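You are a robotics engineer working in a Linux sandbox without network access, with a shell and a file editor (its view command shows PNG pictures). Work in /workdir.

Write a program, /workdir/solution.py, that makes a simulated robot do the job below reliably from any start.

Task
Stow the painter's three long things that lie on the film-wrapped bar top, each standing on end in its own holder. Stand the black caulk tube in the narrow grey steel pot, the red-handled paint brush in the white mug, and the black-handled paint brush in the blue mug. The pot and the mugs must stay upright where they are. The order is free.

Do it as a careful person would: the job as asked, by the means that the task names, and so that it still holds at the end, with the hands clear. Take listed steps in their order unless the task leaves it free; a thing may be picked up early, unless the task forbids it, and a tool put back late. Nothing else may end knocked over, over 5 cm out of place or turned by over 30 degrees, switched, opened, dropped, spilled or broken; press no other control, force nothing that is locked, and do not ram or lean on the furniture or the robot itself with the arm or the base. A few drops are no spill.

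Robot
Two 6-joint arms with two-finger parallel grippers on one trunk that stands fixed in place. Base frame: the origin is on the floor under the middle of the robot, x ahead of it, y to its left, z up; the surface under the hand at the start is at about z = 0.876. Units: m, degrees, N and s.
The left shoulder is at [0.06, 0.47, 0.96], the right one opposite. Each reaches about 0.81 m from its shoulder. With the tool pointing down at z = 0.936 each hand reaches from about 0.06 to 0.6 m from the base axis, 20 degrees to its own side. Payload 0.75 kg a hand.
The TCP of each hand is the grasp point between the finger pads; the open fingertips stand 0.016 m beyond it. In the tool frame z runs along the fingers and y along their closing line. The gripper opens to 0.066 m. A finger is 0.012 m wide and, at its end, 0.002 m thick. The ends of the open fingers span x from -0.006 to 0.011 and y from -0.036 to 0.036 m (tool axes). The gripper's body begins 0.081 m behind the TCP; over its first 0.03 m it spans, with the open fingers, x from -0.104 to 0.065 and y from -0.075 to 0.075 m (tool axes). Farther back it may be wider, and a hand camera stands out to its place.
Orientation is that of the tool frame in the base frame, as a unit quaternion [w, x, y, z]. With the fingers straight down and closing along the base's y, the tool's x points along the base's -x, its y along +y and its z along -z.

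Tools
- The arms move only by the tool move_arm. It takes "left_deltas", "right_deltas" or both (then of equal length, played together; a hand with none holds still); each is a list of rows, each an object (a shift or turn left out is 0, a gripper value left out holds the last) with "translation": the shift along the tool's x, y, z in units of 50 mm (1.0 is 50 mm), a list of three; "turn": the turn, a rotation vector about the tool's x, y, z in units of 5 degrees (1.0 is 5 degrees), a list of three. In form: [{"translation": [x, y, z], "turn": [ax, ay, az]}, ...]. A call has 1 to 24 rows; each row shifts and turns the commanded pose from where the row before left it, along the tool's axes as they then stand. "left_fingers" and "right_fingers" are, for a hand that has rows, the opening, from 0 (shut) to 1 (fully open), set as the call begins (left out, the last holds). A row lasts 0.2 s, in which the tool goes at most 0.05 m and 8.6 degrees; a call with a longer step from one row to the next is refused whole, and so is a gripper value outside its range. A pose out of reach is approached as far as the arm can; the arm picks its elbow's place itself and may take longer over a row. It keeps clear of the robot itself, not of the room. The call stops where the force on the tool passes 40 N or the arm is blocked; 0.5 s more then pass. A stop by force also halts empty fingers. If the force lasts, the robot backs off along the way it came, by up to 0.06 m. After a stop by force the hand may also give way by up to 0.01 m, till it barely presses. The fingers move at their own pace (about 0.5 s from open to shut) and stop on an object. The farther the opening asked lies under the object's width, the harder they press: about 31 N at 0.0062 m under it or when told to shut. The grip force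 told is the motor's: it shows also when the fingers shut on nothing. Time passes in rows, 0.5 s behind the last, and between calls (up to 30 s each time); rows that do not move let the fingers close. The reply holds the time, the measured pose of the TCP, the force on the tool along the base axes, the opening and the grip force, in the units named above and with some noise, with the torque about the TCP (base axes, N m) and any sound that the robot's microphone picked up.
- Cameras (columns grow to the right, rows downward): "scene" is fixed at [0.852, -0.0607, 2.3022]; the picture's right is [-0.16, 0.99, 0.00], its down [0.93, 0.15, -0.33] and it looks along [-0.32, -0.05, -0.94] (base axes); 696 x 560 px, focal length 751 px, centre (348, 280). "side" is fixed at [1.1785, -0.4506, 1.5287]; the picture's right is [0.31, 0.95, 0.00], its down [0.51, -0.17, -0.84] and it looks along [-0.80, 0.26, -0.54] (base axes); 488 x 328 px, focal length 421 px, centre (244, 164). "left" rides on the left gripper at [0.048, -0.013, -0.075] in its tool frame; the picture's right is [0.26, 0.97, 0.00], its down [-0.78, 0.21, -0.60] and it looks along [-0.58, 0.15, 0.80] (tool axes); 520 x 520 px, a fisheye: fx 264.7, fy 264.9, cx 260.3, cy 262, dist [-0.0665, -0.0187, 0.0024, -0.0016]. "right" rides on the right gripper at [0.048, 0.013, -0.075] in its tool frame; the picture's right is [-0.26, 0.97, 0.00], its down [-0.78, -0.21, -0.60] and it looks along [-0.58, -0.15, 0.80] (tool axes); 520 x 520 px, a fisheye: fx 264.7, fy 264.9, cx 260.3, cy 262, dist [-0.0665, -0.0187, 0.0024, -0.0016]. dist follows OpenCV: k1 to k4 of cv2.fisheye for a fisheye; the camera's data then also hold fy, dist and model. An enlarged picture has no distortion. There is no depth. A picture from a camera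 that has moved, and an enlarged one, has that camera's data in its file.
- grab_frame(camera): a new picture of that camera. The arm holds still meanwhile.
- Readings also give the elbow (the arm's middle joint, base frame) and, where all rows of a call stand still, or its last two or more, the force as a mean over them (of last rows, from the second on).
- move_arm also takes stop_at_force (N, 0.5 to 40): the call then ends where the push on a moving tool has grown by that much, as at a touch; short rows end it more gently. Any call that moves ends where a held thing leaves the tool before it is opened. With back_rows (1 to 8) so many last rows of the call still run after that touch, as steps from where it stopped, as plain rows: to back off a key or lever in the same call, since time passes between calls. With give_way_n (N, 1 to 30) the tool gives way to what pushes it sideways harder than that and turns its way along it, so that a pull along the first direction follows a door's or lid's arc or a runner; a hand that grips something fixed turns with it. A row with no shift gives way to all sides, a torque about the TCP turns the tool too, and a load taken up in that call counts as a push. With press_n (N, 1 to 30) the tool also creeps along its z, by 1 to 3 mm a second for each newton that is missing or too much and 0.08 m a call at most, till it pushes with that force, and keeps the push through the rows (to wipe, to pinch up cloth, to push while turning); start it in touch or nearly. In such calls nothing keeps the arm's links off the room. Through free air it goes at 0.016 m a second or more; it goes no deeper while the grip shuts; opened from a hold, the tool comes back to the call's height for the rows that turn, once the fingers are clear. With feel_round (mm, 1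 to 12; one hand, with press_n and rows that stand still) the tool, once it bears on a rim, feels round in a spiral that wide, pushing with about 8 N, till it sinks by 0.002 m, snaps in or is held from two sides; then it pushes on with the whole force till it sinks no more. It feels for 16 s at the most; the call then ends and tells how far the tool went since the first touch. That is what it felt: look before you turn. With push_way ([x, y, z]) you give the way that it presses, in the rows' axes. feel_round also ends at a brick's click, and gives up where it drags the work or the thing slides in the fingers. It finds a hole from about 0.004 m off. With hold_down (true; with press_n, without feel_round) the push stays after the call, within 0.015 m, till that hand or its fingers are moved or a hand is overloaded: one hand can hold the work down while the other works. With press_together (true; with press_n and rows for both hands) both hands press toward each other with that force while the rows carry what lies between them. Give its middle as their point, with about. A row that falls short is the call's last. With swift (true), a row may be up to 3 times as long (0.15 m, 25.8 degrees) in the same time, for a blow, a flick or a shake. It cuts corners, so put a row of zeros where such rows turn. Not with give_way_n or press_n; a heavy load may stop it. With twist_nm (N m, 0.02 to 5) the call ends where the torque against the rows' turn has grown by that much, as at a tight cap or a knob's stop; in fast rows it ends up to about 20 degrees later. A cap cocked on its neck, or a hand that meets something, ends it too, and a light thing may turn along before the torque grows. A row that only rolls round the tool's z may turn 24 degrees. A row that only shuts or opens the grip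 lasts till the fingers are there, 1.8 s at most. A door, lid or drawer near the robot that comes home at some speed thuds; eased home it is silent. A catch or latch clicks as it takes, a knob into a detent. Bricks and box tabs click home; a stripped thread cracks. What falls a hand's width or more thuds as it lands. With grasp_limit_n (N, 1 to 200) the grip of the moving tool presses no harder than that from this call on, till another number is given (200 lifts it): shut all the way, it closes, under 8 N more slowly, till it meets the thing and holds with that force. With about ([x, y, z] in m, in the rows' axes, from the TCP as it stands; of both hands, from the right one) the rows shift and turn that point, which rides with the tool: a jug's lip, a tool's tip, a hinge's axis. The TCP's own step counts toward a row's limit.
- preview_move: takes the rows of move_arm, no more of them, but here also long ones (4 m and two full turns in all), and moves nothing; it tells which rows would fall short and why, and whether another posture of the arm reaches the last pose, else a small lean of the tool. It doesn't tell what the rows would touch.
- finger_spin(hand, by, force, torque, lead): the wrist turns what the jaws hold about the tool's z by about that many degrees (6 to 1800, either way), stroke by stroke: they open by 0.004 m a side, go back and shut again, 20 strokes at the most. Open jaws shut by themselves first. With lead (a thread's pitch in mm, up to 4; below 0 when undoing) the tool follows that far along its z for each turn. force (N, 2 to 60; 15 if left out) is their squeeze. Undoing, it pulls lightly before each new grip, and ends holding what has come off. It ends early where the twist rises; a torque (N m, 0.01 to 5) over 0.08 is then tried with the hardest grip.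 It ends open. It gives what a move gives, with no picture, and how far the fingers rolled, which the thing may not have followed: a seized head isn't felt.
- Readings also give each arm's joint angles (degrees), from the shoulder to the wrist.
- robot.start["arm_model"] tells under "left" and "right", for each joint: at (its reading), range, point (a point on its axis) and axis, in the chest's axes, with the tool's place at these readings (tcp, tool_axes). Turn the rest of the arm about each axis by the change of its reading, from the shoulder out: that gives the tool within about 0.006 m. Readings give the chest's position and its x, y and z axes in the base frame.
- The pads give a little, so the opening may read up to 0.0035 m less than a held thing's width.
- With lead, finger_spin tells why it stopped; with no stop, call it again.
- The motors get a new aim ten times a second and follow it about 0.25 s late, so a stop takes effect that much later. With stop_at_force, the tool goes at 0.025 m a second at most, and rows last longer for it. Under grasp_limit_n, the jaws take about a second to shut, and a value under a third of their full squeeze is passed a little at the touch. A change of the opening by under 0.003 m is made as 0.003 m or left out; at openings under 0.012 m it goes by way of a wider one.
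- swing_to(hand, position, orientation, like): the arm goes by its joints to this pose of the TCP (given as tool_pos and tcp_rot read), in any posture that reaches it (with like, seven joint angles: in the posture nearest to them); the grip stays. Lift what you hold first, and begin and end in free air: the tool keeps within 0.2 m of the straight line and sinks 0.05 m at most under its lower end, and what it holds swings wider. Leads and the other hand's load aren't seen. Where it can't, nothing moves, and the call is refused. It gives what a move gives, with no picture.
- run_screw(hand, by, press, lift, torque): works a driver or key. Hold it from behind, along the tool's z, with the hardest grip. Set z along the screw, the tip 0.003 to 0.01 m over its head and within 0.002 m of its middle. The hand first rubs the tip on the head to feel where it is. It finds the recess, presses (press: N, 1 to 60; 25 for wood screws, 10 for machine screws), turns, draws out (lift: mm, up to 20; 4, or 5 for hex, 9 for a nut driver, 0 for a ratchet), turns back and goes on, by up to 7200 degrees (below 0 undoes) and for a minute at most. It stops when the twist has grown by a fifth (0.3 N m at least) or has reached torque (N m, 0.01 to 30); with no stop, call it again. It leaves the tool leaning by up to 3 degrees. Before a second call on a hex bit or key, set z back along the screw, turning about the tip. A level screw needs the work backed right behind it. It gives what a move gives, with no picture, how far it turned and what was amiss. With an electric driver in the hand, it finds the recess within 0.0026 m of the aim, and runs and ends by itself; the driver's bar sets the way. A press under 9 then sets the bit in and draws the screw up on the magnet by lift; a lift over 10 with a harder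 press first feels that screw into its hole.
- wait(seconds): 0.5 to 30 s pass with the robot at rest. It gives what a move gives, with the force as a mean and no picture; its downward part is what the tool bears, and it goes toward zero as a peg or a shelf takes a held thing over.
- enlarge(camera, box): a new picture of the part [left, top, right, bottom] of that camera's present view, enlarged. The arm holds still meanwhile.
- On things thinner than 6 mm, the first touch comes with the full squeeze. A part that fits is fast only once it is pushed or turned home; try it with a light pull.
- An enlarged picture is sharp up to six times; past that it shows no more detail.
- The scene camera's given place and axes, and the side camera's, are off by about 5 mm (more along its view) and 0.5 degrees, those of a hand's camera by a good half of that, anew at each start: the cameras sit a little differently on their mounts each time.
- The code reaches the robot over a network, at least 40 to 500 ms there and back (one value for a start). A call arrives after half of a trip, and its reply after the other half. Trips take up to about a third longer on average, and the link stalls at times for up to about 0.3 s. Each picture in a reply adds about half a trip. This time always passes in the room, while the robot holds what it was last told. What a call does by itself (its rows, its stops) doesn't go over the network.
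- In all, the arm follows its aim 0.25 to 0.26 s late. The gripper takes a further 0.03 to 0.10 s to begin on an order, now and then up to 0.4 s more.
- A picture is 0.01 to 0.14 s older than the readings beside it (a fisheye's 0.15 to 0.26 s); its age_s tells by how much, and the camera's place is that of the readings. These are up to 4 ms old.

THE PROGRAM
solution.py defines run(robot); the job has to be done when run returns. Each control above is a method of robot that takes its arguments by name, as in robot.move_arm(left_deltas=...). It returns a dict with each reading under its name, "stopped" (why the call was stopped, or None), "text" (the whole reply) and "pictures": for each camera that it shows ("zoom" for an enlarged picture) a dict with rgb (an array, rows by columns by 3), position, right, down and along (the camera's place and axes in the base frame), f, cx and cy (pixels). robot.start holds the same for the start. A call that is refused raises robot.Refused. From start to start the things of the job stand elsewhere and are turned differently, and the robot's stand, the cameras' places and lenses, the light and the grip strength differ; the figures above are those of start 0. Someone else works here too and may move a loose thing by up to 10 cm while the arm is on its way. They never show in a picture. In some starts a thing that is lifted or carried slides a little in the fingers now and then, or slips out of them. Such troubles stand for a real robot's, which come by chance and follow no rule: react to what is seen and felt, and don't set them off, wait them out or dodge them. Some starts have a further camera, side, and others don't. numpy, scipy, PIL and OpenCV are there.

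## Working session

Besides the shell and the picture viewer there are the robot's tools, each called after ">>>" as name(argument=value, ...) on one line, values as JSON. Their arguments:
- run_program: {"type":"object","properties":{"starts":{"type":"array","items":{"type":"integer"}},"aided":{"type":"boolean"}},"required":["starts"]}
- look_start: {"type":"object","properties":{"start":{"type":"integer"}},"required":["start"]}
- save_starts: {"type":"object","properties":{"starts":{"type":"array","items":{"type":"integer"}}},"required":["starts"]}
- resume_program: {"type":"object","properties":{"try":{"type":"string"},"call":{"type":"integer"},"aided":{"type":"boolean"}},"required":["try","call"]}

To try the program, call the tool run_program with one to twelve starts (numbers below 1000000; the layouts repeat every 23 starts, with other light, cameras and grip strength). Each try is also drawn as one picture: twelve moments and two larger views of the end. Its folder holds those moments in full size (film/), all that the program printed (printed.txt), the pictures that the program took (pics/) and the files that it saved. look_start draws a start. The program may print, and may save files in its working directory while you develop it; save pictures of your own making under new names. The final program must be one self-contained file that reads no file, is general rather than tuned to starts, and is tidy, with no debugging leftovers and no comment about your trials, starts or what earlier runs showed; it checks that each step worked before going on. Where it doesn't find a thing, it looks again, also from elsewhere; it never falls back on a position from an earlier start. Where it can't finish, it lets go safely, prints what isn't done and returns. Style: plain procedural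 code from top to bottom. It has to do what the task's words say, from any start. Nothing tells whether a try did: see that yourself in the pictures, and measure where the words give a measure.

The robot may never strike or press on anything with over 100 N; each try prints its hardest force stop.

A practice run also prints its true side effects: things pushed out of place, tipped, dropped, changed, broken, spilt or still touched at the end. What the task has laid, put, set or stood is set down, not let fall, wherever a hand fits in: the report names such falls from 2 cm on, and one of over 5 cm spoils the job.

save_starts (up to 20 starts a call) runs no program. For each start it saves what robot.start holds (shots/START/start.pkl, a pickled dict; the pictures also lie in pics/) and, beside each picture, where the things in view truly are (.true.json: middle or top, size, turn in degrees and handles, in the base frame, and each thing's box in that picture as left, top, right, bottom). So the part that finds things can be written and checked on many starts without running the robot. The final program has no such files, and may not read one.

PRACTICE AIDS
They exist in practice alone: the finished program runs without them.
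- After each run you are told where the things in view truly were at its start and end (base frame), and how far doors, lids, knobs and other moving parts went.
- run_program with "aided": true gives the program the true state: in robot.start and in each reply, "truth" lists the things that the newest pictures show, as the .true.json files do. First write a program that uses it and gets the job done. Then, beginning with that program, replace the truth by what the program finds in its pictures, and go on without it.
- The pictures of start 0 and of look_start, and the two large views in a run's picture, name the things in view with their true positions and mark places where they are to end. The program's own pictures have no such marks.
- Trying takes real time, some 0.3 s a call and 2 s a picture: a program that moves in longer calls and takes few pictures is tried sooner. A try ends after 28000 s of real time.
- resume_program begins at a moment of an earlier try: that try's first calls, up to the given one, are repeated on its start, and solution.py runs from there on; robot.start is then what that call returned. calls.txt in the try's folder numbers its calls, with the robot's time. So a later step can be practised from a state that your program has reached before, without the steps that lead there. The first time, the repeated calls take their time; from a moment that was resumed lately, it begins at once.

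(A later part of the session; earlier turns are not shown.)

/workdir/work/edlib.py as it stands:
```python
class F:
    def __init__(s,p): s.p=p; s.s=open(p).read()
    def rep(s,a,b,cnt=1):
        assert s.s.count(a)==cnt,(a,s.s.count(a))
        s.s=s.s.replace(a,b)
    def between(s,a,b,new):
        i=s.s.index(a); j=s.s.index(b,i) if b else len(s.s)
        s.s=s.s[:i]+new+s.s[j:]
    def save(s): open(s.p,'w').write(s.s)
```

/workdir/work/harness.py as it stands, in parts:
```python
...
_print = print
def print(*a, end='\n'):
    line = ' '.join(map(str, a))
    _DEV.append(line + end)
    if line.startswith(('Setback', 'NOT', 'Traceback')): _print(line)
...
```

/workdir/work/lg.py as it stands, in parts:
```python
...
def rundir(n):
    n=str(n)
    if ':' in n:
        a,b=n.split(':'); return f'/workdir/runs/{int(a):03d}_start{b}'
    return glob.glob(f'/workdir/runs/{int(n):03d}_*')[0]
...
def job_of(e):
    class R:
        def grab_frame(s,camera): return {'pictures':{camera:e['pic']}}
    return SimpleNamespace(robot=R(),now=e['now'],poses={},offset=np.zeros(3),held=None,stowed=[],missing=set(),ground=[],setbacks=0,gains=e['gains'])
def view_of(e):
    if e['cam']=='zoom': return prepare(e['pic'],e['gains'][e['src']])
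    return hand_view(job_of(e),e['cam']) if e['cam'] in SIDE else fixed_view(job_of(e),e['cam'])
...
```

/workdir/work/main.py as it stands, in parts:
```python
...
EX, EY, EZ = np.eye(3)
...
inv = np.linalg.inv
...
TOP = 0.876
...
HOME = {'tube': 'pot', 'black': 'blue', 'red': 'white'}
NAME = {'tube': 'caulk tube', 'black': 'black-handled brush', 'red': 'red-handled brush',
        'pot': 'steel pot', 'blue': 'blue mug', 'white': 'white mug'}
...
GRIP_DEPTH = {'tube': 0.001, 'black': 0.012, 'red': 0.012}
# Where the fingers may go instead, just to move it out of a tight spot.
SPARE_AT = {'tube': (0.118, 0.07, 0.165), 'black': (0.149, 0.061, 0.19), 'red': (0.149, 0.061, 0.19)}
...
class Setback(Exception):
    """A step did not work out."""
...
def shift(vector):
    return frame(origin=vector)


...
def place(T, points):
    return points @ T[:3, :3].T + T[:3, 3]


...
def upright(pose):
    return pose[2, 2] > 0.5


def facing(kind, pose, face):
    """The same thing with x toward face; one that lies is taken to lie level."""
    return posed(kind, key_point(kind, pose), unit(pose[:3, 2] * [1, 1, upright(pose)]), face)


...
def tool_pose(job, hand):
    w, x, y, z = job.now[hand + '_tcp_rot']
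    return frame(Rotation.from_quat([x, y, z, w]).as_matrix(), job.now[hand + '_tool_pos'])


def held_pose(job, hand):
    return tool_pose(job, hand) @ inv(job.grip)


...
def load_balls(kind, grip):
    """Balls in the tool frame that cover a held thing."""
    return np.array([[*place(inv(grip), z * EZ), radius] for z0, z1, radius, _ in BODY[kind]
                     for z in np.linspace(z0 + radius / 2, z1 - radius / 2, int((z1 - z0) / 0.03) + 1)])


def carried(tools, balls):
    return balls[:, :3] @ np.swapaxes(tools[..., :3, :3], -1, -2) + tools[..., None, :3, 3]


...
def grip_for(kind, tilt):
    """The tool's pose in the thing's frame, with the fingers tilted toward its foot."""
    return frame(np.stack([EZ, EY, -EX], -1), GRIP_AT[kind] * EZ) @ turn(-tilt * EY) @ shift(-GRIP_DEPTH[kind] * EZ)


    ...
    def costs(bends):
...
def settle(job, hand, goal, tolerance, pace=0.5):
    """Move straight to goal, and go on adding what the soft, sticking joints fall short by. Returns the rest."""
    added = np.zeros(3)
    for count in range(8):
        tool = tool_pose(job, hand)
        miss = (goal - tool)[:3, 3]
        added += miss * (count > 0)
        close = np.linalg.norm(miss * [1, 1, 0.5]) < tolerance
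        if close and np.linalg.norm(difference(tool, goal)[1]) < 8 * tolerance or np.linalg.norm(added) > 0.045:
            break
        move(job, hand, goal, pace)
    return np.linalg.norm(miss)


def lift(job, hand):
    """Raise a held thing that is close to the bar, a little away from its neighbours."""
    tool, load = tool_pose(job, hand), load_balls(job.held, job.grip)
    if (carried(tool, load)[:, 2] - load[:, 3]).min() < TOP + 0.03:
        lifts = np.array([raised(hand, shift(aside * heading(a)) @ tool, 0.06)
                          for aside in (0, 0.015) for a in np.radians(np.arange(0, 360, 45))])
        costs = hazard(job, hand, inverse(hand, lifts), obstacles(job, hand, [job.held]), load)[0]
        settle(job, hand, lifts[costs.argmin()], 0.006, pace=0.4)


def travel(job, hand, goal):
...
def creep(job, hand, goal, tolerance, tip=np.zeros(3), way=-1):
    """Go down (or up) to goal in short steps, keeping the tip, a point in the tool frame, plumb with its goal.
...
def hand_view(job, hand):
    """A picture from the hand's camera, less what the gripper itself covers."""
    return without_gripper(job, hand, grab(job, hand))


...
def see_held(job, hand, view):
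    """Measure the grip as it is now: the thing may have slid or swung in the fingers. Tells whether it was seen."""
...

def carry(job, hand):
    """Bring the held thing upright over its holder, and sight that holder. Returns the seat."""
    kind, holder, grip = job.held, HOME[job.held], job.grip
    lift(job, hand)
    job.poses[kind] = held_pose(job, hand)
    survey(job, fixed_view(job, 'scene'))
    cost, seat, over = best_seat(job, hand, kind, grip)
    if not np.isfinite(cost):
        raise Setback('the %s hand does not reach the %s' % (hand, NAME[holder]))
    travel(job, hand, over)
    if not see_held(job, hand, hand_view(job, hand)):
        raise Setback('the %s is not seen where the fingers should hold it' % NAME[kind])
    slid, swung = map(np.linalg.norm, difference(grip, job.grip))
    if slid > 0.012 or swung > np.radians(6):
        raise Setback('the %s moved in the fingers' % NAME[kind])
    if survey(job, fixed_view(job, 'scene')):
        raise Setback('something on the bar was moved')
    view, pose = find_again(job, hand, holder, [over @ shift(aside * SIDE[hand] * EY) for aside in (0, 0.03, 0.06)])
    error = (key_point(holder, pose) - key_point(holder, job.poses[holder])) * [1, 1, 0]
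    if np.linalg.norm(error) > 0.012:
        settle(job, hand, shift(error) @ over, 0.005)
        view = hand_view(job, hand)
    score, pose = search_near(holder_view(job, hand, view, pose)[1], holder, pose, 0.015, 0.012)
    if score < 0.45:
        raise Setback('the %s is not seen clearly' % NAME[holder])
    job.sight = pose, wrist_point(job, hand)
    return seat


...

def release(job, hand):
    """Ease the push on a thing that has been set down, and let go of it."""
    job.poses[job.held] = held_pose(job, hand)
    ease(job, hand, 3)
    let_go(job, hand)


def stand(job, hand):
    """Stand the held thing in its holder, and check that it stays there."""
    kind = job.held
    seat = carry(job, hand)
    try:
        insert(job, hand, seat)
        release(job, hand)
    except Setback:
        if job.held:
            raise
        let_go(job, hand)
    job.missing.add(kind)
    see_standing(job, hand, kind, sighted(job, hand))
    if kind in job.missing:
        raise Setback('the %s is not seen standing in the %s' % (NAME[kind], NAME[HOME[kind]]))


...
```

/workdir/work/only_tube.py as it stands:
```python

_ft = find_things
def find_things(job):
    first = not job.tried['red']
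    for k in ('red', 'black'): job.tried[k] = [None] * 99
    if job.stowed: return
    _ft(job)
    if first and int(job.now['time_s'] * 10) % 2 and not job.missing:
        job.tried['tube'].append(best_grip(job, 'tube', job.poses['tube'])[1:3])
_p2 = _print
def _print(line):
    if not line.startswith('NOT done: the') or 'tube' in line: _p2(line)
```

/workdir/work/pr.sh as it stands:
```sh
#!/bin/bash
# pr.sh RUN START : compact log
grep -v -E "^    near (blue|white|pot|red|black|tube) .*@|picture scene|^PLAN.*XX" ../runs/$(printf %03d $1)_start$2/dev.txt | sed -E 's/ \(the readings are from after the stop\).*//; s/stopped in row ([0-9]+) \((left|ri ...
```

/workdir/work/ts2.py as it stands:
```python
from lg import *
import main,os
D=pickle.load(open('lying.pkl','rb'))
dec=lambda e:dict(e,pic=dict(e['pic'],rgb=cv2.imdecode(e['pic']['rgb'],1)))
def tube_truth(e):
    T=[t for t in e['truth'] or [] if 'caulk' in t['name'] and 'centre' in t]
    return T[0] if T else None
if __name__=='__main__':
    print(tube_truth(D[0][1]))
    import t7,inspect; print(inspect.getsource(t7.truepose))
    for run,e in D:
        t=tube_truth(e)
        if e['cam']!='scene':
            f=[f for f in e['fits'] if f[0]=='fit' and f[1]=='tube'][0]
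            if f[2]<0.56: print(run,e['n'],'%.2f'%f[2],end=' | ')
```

```bash
cd /workdir/work; python3 - <<'EOF'
from edlib import F
f=F('main.py')
f.rep('''    """Raise a held thing that is close to the bar, a little away from its neighbours."""
    tool, load = tool_pose(job, hand), load_balls(job.held, job.grip)
    if (carried(tool, load)[:, 2] - load[:, 3]).min() < TOP + 0.03:
''','''    """Raise a held thing that is close to the bar, a little away from its neighbours. Tells whether it had to."""
    tool, load = tool_pose(job, hand), load_balls(job.held, job.grip)
    low = (carried(tool, load)[:, 2] - load[:, 3]).min() < TOP + 0.03
    if low:
''')
f.rep('''        settle(job, hand, lifts[costs.argmin()], 0.006, pace=0.4)
''','''        settle(job, hand, lifts[costs.argmin()], 0.006, pace=0.4)
    return low
''')
rel=f.s[f.s.index("def release(job, hand):"):f.s.index("def stand(job, hand):")]
f.rep(rel,"")
f.rep("def carry(job, hand):",rel+'''def set_down(job, hand, tool):
    """Lower the held thing onto the bar, with the hand plumb with this pose and turned like it, and let go."""
    creep(job, hand, shift((TOP - tool[2, 3]) * EZ) @ tool, 0.003)
    job.missing.add(job.held)
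    release(job, hand)


def carry(job, hand):''')
f.rep('''    kind, holder, grip = job.held, HOME[job.held], job.grip
    lift(job, hand)
    job.poses[kind] = held_pose(job, hand)
''','''    kind, holder, tool = job.held, HOME[job.held], tool_pose(job, hand)
    if lift(job, hand) and kind == 'tube' and see_held(job, hand, hand_view(job, hand)) and job.grip[0, 3] > SHALLOW:
        set_down(job, hand, tool)
        raise Setback('the %s slid toward the fingertips' % NAME[kind])
    grip, job.poses[kind] = job.grip, held_pose(job, hand)
''')
f.rep('''    tool = tool_pose(job, hand)
    creep(job, hand, shift((TOP - tool[2, 3]) * EZ) @ tool, 0.003)
    job.missing.add(kind)
    release(job, hand)
''','''    set_down(job, hand, tool_pose(job, hand))
''')
f.rep('''# Where the fingers may go instead''','''# From this depth on the fingertips have too little hold on the tube to carry it.
SHALLOW = 0.013
# Where the fingers may go instead''')
f.save()
EOF
awk 'length>120' main.py
cat > ts7.py <<'EOF'
from ts2 import *
import main
print([tube_truth(e) for r,e in D if r=='24:6' and e['n']==43])
# the last look before gripping shows the tube some 33 mm beyond the TCP, like one that has slid
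L=[x for x in D if x[1]['cam']!='scene']; n=0
for (run,e),(r2,e2) in zip(L,L[1:]):
    f=[f for f in e['fits'] if f[0]=='fit' and f[1]=='tube'][0]; tool=tool_pose(job_of(e),e['cam']); g=inv(facing('tube',f[3],EZ))@tool
    if f[2]<0.25 or g[0,3]>0.042 or upright(f[3]): continue
    n+=1
    if n%2: continue
    v=view_of(dec(e)); main.close_view=lambda *x:v
    job=job_of(dec(e)); job.held='tube'; job.grip=grip_for('tube',np.radians(15)); ok=see_held(job,e['cam'],v)
    print(run,ok,'%.0f/%.0f'%(job.grip[0,3]*1000,g[0,3]*1000),end=' | ',flush=True)
EOF
OMP_NUM_THREADS=1 python3 ts7.py
```

```text
[{'name': 'latex caulk tube', 'centre': [1.003, -0.181, 0.804], 'size': [0.048, 0.046, 0.28], 'yaw': -76.0, 'tilt': 94, 'foot_top_z': [0.762, 0.845]}]
21:21 True 26/30 | 21:3 True 27/31 | 21:5 True 27/33 | 21:8 True 29/32 | 25:108 True 31/32 | 25:112 True 28/33 | 25:114 True 34/34 | 25:116 True 36/39 | 25:118 True 29/29 | 25:21 True 31/33 | 25:9 False 1/28 | 27:202 True 36/37 | 27:209 True 31/31 | 28:154 True 37/40 | 28:156 True 29/29 | 28:156 True 31/30 | 28:160 True 30/31 | 28:177 False 1/27 | 28:183 True 25/34 | 28:200 True 30/29 | 28:202 True 33/34 | 28:209 True 36/37 | 29:107 True 35/31 | 29:113 True 37/38 | 29:156 True 30/30 | 29:177 True 30/28 | 29:209 True 32/33 | 
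```

```bash
cd /workdir/work; cat > shallow_test.py <<'EOF'

_pk = pick
_once = []
def pick(job, hand, kind, grip, face):
    if not _once and int(job.now['time_s'] * 5) % 2:
        _once.append(1); _print('Setback test: shallow grip')
        _pk(job, hand, kind, grip @ shift(-0.016 * EZ), face); job.grip = grip
    else:
        _once.append(1); _pk(job, hand, kind, grip, face)
EOF
cat main.py harness.py only_tube.py shallow_test.py > ../solution.py
```

```text
(no output)
```

>>> run_program(starts=[179,154,9,107,116,21,112,3], aided=true)

```text
start 179: the program ran to its end; ended at 265 s after 193 calls; force stops 0; side effects: none; picture: runs/030_start179/film.png
truly, at the start (base frame, m): latex caulk tube middle [0.49, -0.141, 0.903], turned 90.0 degrees; stick pot top [0.643, -0.295, 0.88], turned 134.0 degrees; sash brush middle [0.441, 0.25, 0.895], turned -180.0 degrees; mug top [0.49, 0.408, 0.883], turned 0.0 degrees; paint brush middle [0.439, 0.17, 0.895], turned -180.0 degrees; mug top [0.6, 0.16, 0.892], turned 0.0 degrees; mug middle [0.508, 0.408, 0.923], turned 0.0 degrees; mug middle [0.617, 0.16, 0.933], turned 0.0 degrees
truly, at the end (base frame, m): latex caulk tube middle [0.642, -0.291, 1.02], turned -158.0 degrees; stick pot top [0.643, -0.293, 0.88], turned 134.0 degrees; sash brush middle [0.441, 0.25, 0.895], turned -180.0 degrees; paint brush middle [0.439, 0.17, 0.895], turned -180.0 degrees; mug top [0.6, 0.16, 0.892], turned 0.0 degrees; stirrer pot middle [0.643, -0.293, 0.926], turned 134.0 degrees; mug middle [0.617, 0.16, 0.933], turned 0.0 degrees; switch plate middle [0.94, -0.177, 0.777], turned -180.0 degrees
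Setback test: shallow grip
Setback: the caulk tube slid toward the fingertips.
Setback: the caulk tube slipped out of the fingers.
Setback: the caulk tube slipped out of the fingers.
Setback: the caulk tube slipped out of the fingers.
Setback: the caulk tube did not go into the steel pot.

start 154: the program ran to its end; ended at 158 s after 123 calls; force stops 0; side effects: none; picture: runs/030_start154/film.png
truly, at the start (base frame, m): latex caulk tube middle [0.54, -0.241, 0.903], turned 90.0 degrees; sash brush middle [0.377, 0.275, 0.886], turned -48.0 degrees; mug top [0.54, 0.308, 0.883], turned 0.0 degrees; paint brush middle [0.489, 0.07, 0.895], turned -180.0 degrees; mug top [0.65, 0.06, 0.892], turned 0.0 degrees; mug middle [0.558, 0.308, 0.923], turned 0.0 degrees; mug middle [0.667, 0.06, 0.933], turned 0.0 degrees
truly, at the end (base frame, m): latex caulk tube middle [0.624, -0.391, 1.02], turned -32.0 degrees; sash brush middle [0.377, 0.275, 0.886], turned -48.0 degrees; mug top [0.54, 0.308, 0.883], turned 0.0 degrees; paint brush middle [0.489, 0.07, 0.895], turned -180.0 degrees; mug top [0.65, 0.06, 0.892], turned 0.0 degrees; stirrer pot middle [0.622, -0.392, 0.926], turned 92.0 degrees; mug middle [0.667, 0.06, 0.933], turned 0.0 degrees
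Setback test: shallow grip
Setback: the caulk tube slid toward the fingertips.
Setback: the caulk tube moved in the fingers.

start 9: the program ran to its end; ended at 107 s after 77 calls; force stops 1, the hardest at 40 N; side effects: none; picture: runs/030_start9/film.png
truly, at the start (base frame, m): latex caulk tube middle [0.59, -0.191, 0.903], turned 90.0 degrees; stick pot top [0.606, -0.4, 0.88], turned 100.0 degrees; sash brush middle [0.542, 0.199, 0.895], turned 180.0 degrees; mug top [0.478, 0.395, 0.883], turned 128.0 degrees; paint brush middle [0.513, 0.025, 0.895], turned 95.0 degrees; mug top [0.7, 0.11, 0.892], turned 0.0 degrees; mug middle [0.467, 0.409, 0.923], turned 128.0 degrees; stirrer pot middle [0.606, -0.4, 0.926], turned 100.0 degrees
truly, at the end (base frame, m): latex caulk tube middle [0.607, -0.4, 1.02], turned -43.0 degrees; stick pot top [0.606, -0.4, 0.88], turned 100.0 degrees; sash brush middle [0.542, 0.199, 0.895], turned 180.0 degrees; mug top [0.478, 0.395, 0.883], turned 128.0 degrees; paint brush middle [0.513, 0.025, 0.895], turned 95.0 degrees; mug top [0.7, 0.11, 0.892], turned 0.0 degrees; stirrer pot middle [0.606, -0.4, 0.926], turned 100.0 degrees; mug middle [0.467, 0.409, 0.923], turned 128.0 degrees

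start 107: the program ran to its end; ended at 121 s after 91 calls; force stops 0; side effects: none; picture: runs/030_start107/film.png
truly, at the start (base frame, m): latex caulk tube middle [0.49, -0.241, 0.903], turned 90.0 degrees; stick pot top [0.603, -0.453, 0.88], turned 46.0 degrees; sash brush middle [0.441, 0.15, 0.895], turned -180.0 degrees; mug top [0.49, 0.308, 0.883], turned 0.0 degrees; paint brush middle [0.439, 0.07, 0.895], turned -180.0 degrees; mug top [0.6, 0.06, 0.892], turned 0.0 degrees; mug middle [0.508, 0.308, 0.923], turned 0.0 degrees; mug middle [0.617, 0.06, 0.933], turned 0.0 degrees
truly, at the end (base frame, m): latex caulk tube middle [0.603, -0.456, 1.02], turned -111.0 degrees; stick pot top [0.603, -0.453, 0.88], turned 46.0 degrees; sash brush middle [0.441, 0.15, 0.895], turned -180.0 degrees; mug top [0.49, 0.308, 0.883], turned 0.0 degrees; paint brush middle [0.439, 0.07, 0.895], turned -180.0 degrees; mug top [0.6, 0.06, 0.892], turned 0.0 degrees; stirrer pot middle [0.603, -0.453, 0.926], turned 46.0 degrees; mug middle [0.508, 0.308, 0.923], turned 0.0 degrees
Setback test: shallow grip
Setback: the caulk tube is not where it was.
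Setback: the caulk tube moved in the fingers.

start 116: the program ran to its end; ended at 144 s after 58 calls; force stops 0; side effects: none; picture: runs/030_start116/film.png
truly, at the start (base frame, m): latex caulk tube middle [0.49, -0.241, 0.903], turned 90.0 degrees; stick pot top [0.63, -0.401, 0.88], turned -83.0 degrees; sash brush middle [0.441, 0.15, 0.895], turned -180.0 degrees; mug top [0.49, 0.308, 0.883], turned 0.0 degrees; paint brush middle [0.439, 0.07, 0.895], turned -180.0 degrees; mug top [0.6, 0.06, 0.892], turned 0.0 degrees; mug middle [0.508, 0.308, 0.923], turned 0.0 degrees; mug middle [0.617, 0.06, 0.933], turned 0.0 degrees
truly, at the end (base frame, m): latex caulk tube middle [0.44, -0.148, 0.875], turned 31.0 degrees; stick pot top [0.63, -0.401, 0.88], turned -83.0 degrees; sash brush middle [0.441, 0.15, 0.895], turned -180.0 degrees; mug top [0.49, 0.308, 0.883], turned 0.0 degrees; paint brush middle [0.439, 0.07, 0.895], turned -180.0 degrees; mug top [0.6, 0.06, 0.892], turned 0.0 degrees; mug middle [0.508, 0.308, 0.923], turned 0.0 degrees
Setback test: shallow grip
Setback: the caulk tube slid toward the fingertips.
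NOT done: the caulk tube in the steel pot.

start 21: the program ran to its end; ended at 154 s after 124 calls; force stops 0; side effects: none; picture: runs/030_start21/film.png
truly, at the start (base frame, m): latex caulk tube middle [0.49, -0.141, 0.903], turned 90.0 degrees; stick pot top [0.59, -0.317, 0.88], turned 22.0 degrees; sash brush middle [0.441, 0.25, 0.895], turned -180.0 degrees; mug top [0.49, 0.408, 0.883], turned 0.0 degrees; paint brush middle [0.439, 0.17, 0.895], turned -180.0 degrees; mug top [0.6, 0.16, 0.892], turned 0.0 degrees; mug middle [0.617, 0.16, 0.933], turned 0.0 degrees; mug middle [0.508, 0.408, 0.923], turned 0.0 degrees; stirrer pot middle [0.59, -0.317, 0.926], turned 22.0 degrees
truly, at the end (base frame, m): latex caulk tube middle [0.592, -0.314, 1.02], turned -88.0 degrees; stick pot top [0.591, -0.315, 0.88], turned 19.0 degrees; sash brush middle [0.441, 0.25, 0.895], turned -180.0 degrees; mug top [0.49, 0.408, 0.883], turned 0.0 degrees; paint brush middle [0.439, 0.17, 0.895], turned -180.0 degrees; mug top [0.6, 0.16, 0.892], turned 0.0 degrees; stirrer pot middle [0.591, -0.315, 0.926], turned 19.0 degrees; mug middle [0.508, 0.408, 0.923], turned 0.0 degrees; mug middle [0.617, 0.16, 0.933], turned 0.0 degrees
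Setback test: shallow grip
Setback: the caulk tube slid toward the fingertips.
Setback: the steel pot is not seen clearly.

start 112: the program ran to its end; ended at 182 s after 119 calls; force stops 0; side effects: none; picture: runs/030_start112/film.png
truly, at the start (base frame, m): latex caulk tube middle [0.49, -0.241, 0.903], turned 90.0 degrees; stick pot top [0.572, -0.333, 0.88], turned -128.0 degrees; sash brush middle [0.472, 0.067, 0.895], turned 86.0 degrees; mug top [0.49, 0.307, 0.883], turned 0.0 degrees; paint brush middle [0.385, -0.031, 0.895], turned -100.0 degrees; mug top [0.6, 0.06, 0.892], turned 0.0 degrees; mug middle [0.508, 0.307, 0.923], turned 0.0 degrees; stirrer pot middle [0.572, -0.333, 0.926], turned -128.0 degrees; mug middle [0.617, 0.06, 0.933], turned 0.0 degrees
truly, at the end (base frame, m): latex caulk tube middle [0.581, -0.335, 1.02], turned -158.0 degrees; stick pot top [0.58, -0.335, 0.88], turned -125.0 degrees; sash brush middle [0.472, 0.067, 0.895], turned 86.0 degrees; mug top [0.49, 0.307, 0.883], turned 0.0 degrees; paint brush middle [0.385, -0.031, 0.895], turned -100.0 degrees; mug top [0.6, 0.06, 0.892], turned 0.0 degrees; stirrer pot middle [0.58, -0.335, 0.926], turned -125.0 degrees; mug middle [0.617, 0.06, 0.933], turned 0.0 degrees; mug middle [0.508, 0.307, 0.923], turned 0.0 degrees
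Setback: the caulk tube is not where it was.
Setback: the caulk tube moved in the fingers.

start 3: the program ran to its end; ended at 111 s after 70 calls; force stops 0; side effects: none; picture: runs/030_start3/film.png
truly, at the start (base frame, m): latex caulk tube middle [0.49, -0.241, 0.903], turned 90.0 degrees; stick pot top [0.479, -0.451, 0.88], turned -73.0 degrees; sash brush middle [0.442, 0.15, 0.895], turned 180.0 degrees; mug top [0.49, 0.307, 0.883], turned 0.0 degrees; paint brush middle [0.439, 0.07, 0.895], turned -180.0 degrees; mug top [0.6, 0.06, 0.892], turned 0.0 degrees; stirrer pot middle [0.479, -0.451, 0.926], turned -73.0 degrees; mug middle [0.508, 0.307, 0.923], turned 0.0 degrees; mug middle [0.617, 0.06, 0.933], turned 0.0 degrees
truly, at the end (base frame, m): latex caulk tube middle [0.48, -0.452, 1.02], turned -64.0 degrees; stick pot top [0.479, -0.451, 0.88], turned -73.0 degrees; sash brush middle [0.442, 0.15, 0.895], turned 180.0 degrees; mug top [0.49, 0.307, 0.883], turned 0.0 degrees; paint brush middle [0.439, 0.07, 0.895], turned -180.0 degrees; mug top [0.6, 0.06, 0.892], turned 0.0 degrees; stirrer pot middle [0.479, -0.451, 0.926], turned -73.0 degrees; mug middle [0.508, 0.307, 0.923], turned 0.0 degrees
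```

```bash
cd /workdir/work; ./pr.sh 30 116 | cut -c1-200 | sed -n 8,60p; cat > u6.py <<'EOF'
import pickle,numpy as np,sys
from lg import *
L=[e for e in pickle.load(open(rundir(sys.argv[1])+'/log.pkl','rb')) if e[0]=='call']; a,b=map(int,sys.argv[2:4])
for e in L:
    if a<=e[1]<=b and e[2]=='move_arm':
        h='left' if 'left_deltas' in e[3] else 'right'; tool=tool_pose(SimpleNamespace(now=e[4]),h)
        T=[t for t in e[4].get('truth') or [] if 'caulk' in t['name'] and 'centre' in t]
        print(' ',e[1],'t',e[4]['time_s'],'rows',len(e[3][h+'_deltas']),'w',e[4][h+'_width'],e[4][h+'_grasp_force'],(tool[:3,3]*1000).round(),tool[:3,2].round(2),'F',np.round(e[4][h+'_force']),*((T[0]['centre'],T[0]['tilt'],(place(inv(tool),np.array(T[0]['centre']))*1000).round()) if T else ''))
EOF
python3 u6.py 30:116 14 40
```

```text
PLAN tube cost 0.66 right tilt 15 at 0.118 way 1
PLAN tube cost 0.93 right tilt 5 at 0.118 way 1
  #6 picture right
    near tube 0.67 [491.,-220.,902.] ax[0.001,-1.,-0.013]
  #9 picture right
    near tube 0.67 [491.,-218.,902.] ax[0.004,-1.,-0.02]
  #12 picture right
    near tube 0.66 [491.,-218.,902.] ax[0.005,-1.,-0.023]
    offset [-2.4,1.5,0.]
    CREEP short 0.6 Fz 7 z 919.3
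    EASE z 919.3 Fz 7
  #17 t36 right rows 4 {'right_fingers': 0} pos [491.7,-220.9,919.] F [-0.,0.,6.] w 0.0463  
  #20 picture right
    ring 0.75    ring 0.94    ring 1.00    ring 1.00    foot 0.54    foot 0.63    foot 0.65    foot 0.67    held tube True 0.50/0.55 tcp in thing [16.2,0.1,120.9] tilt 2.
    CREEP short 42.7 Fz 17 z 918.7
    EASE z 918.8 Fz 1
  #33 t61 right rows 4 {'right_fingers': 1} pos [493.7,-220.,918.6] F [8.,5.,3.] w 0.0661  
Setback: the caulk tube slid toward the fingertips.
    bar tube 0.51 [511.,-170.,903.] ax[0.062,-0.997,0.048]
    bar tube 0.22 [525.,230.,997.] ax[-0.001,0.,1.]
  #38 picture side
    bar tube 0.21 [509.,-123.,903.] ax[-0.017,-1.,0.014]
    bar tube 0.23 [569.,365.,997.] ax[0.,-0.,1.]
  #41 picture left
    bar tube 0.25 [627.,75.,903.] ax[0.051,-0.998,0.025]
    bar tube 0.06 [554.,32.,997.] ax[0.006,0.03,1.]
  #46 picture left
    bar tube 0.30 [509.,347.,903.] ax[0.153,0.985,0.077]
    bar tube 0.36 [439.,304.,996.] ax[0.,-0.,1.]
  #51 picture right
    bar tube 0.35 [413.,-136.,903.] ax[0.802,-0.597,0.025]
    bar tube 0.05 [748.,236.,997.] ax[-0.008,0.007,1.]
  #56 picture right
    bar tube 0.48 [418.,-141.,902.] ax[0.776,-0.63,0.045]
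    bar tube 0.23 [442.,-170.,997.] ax[0.01,-0.006,1.]
NOT done: the caulk tube in the steel pot.
NOT done: the black-handled brush in the blue mug.
NOT done: the red-handled brush in the white mug.
END latex caulk tube [0.44, -0.148, 0.875] tilt 75 [0.807, 0.943]
END sash brush [0.441, 0.15, 0.895] tilt 0 [0.886, 0.903]
END paint brush [0.439, 0.07, 0.895] tilt 0 [0.886, 0.903]
END mug [0.508, 0.308, 0.923] tilt 0 [0.876, 0.971]
  14 t 31.2 rows 3 w 0.0661 0.1 [ 489. -218.  936.] [-0.01  0.09 -1.  ] F [5. 1. 8.] [0.49, -0.241, 0.903] 93 [26. -1. 31.]
  15 t 32.7 rows 3 w 0.0661 0.0 [ 490. -219.  928.] [-0.    0.09 -1.  ] F [5. 3. 6.] [0.49, -0.241, 0.903] 93 [24. -0. 23.]
  16 t 34.3 rows 3 w 0.0661 0.1 [ 492. -221.  919.] [ 0.    0.09 -1.  ] F [6. 2. 7.] [0.49, -0.241, 0.903] 93 [22.  2. 14.]
  17 t 36.2 rows 4 w 0.0463 24.4 [ 492. -221.  919.] [ 0.    0.08 -1.  ] F [-0.  0.  6.] [0.491, -0.241, 0.903] 93 [21.  1. 14.]
  18 t 38.8 rows 8 w 0.0463 24.0 [ 478. -231.  950.] [-0.05  0.05 -1.  ] F [ -4.  -0. -14.] [0.477, -0.251, 0.935] 92 [21.  1. 14.]
  19 t 40.5 rows 4 w 0.0463 24.5 [ 482. -233.  980.] [ 0.    0.08 -1.  ] F [  3.   2. -10.] [0.481, -0.252, 0.965] 94 [21.  1. 14.]
  22 t 43.9 rows 4 w 0.0463 24.2 [ 492. -224. 1000.] [ 0.04  0.11 -0.99] F [-21. -11. -12.] [0.492, -0.243, 0.983] 95 [20.  0. 15.]
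  23 t 45.5 rows 3 w 0.0463 24.2 [ 491. -220.  988.] [ 0.    0.08 -1.  ] F [-22. -13. -12.] [0.491, -0.24, 0.972] 94 [21.  0. 14.]
  24 t 47.1 rows 3 w 0.0463 23.5 [ 494. -218.  982.] [ 0.01  0.09 -1.  ] F [5. 3. 4.] [0.493, -0.238, 0.966] 94 [21.  1. 15.]
  25 t 48.6 rows 3 w 0.0463 24.1 [ 492. -220.  969.] [ 0.    0.09 -1.  ] F [5. 4. 4.] [0.491, -0.24, 0.953] 94 [21.  1. 14.]
  26 t 50.2 rows 3 w 0.0463 23.7 [ 492. -220.  958.] [ 0.    0.08 -1.  ] F [4. 2. 2.] [0.491, -0.24, 0.942] 94 [21.  1. 15.]
  27 t 51.7 rows 3 w 0.0463 23.5 [ 492. -222.  947.] [ 0.    0.08 -1.  ] F [5. 3. 3.] [0.492, -0.241, 0.931] 94 [20. -0. 14.]
  28 t 53.2 rows 3 w 0.0463 24.3 [ 492. -222.  934.] [ 0.    0.08 -1.  ] F [4. 2. 3.] [0.492, -0.242, 0.918] 94 [21.  0. 14.]
  29 t 54.7 rows 3 w 0.0463 23.7 [ 492. -222.  921.] [ 0.    0.08 -1.  ] F [5. 2. 4.] [0.492, -0.242, 0.905] 94 [22.  0. 15.]
  30 t 56.2 rows 3 w 0.0463 24.0 [ 494. -220.  919.] [ 0.02  0.09 -1.  ] F [11.  4. 17.] [0.493, -0.24, 0.903] 93 [21.  1. 14.]
  31 t 57.7 rows 2 w 0.0463 24.5 [ 494. -220.  919.] [ 0.02  0.09 -1.  ] F [7. 2. 8.] [0.494, -0.24, 0.903] 93 [21.  0. 14.]
  32 t 59.0 rows 2 w 0.0463 24.2 [ 494. -220.  919.] [ 0.02  0.09 -1.  ] F [ 0. -1.  1.] [0.493, -0.24, 0.903] 93 [21.  1. 14.]
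  33 t 61.1 rows 4 w 0.0661 0.1 [ 494. -220.  919.] [ 0.02  0.09 -1.  ] F [8. 5. 3.] [0.498, -0.244, 0.903] 93 [25. -4. 13.]
  34 t 64.4 rows 12 w 0.0661 0.0 [ 489. -228. 1009.] [-0.03  0.07 -1.  ] F [-5. -2. -9.] [0.496, -0.248, 0.896] 93 [ 28. -10. 111.]
  35 t 65.9 rows 3 w 0.0661 0.1 [ 491. -230. 1027.] [ 0.01  0.09 -1.  ] F [-2. -1. -8.] [0.492, -0.241, 0.887] 82 [ 23.   1. 139.]
  36 t 70.5 rows 16 w 0.0661 0.1 [ 139. -198. 1101.] [ 0.05  0.01 -1.  ] F [ 5. 13.  6.] [0.511, -0.199, 0.873] 80 [-191. -306.  245.]
  39 t 81.7 rows 24 w 0.0661 0.1 [ 396.  121. 1200.] [ 0.76 -0.01 -0.65] F [ -8.  13. -12.] [0.5, -0.104, 0.874] 75 [-182.  221.  294.]
  40 t 82.8 rows 1 w 0.0661 0.0 [ 396.  120. 1201.] [ 0.76 -0.01 -0.65] F [ -8.  14. -11.] [0.499, -0.1, 0.875] 75 [-183.  217.  291.]
```

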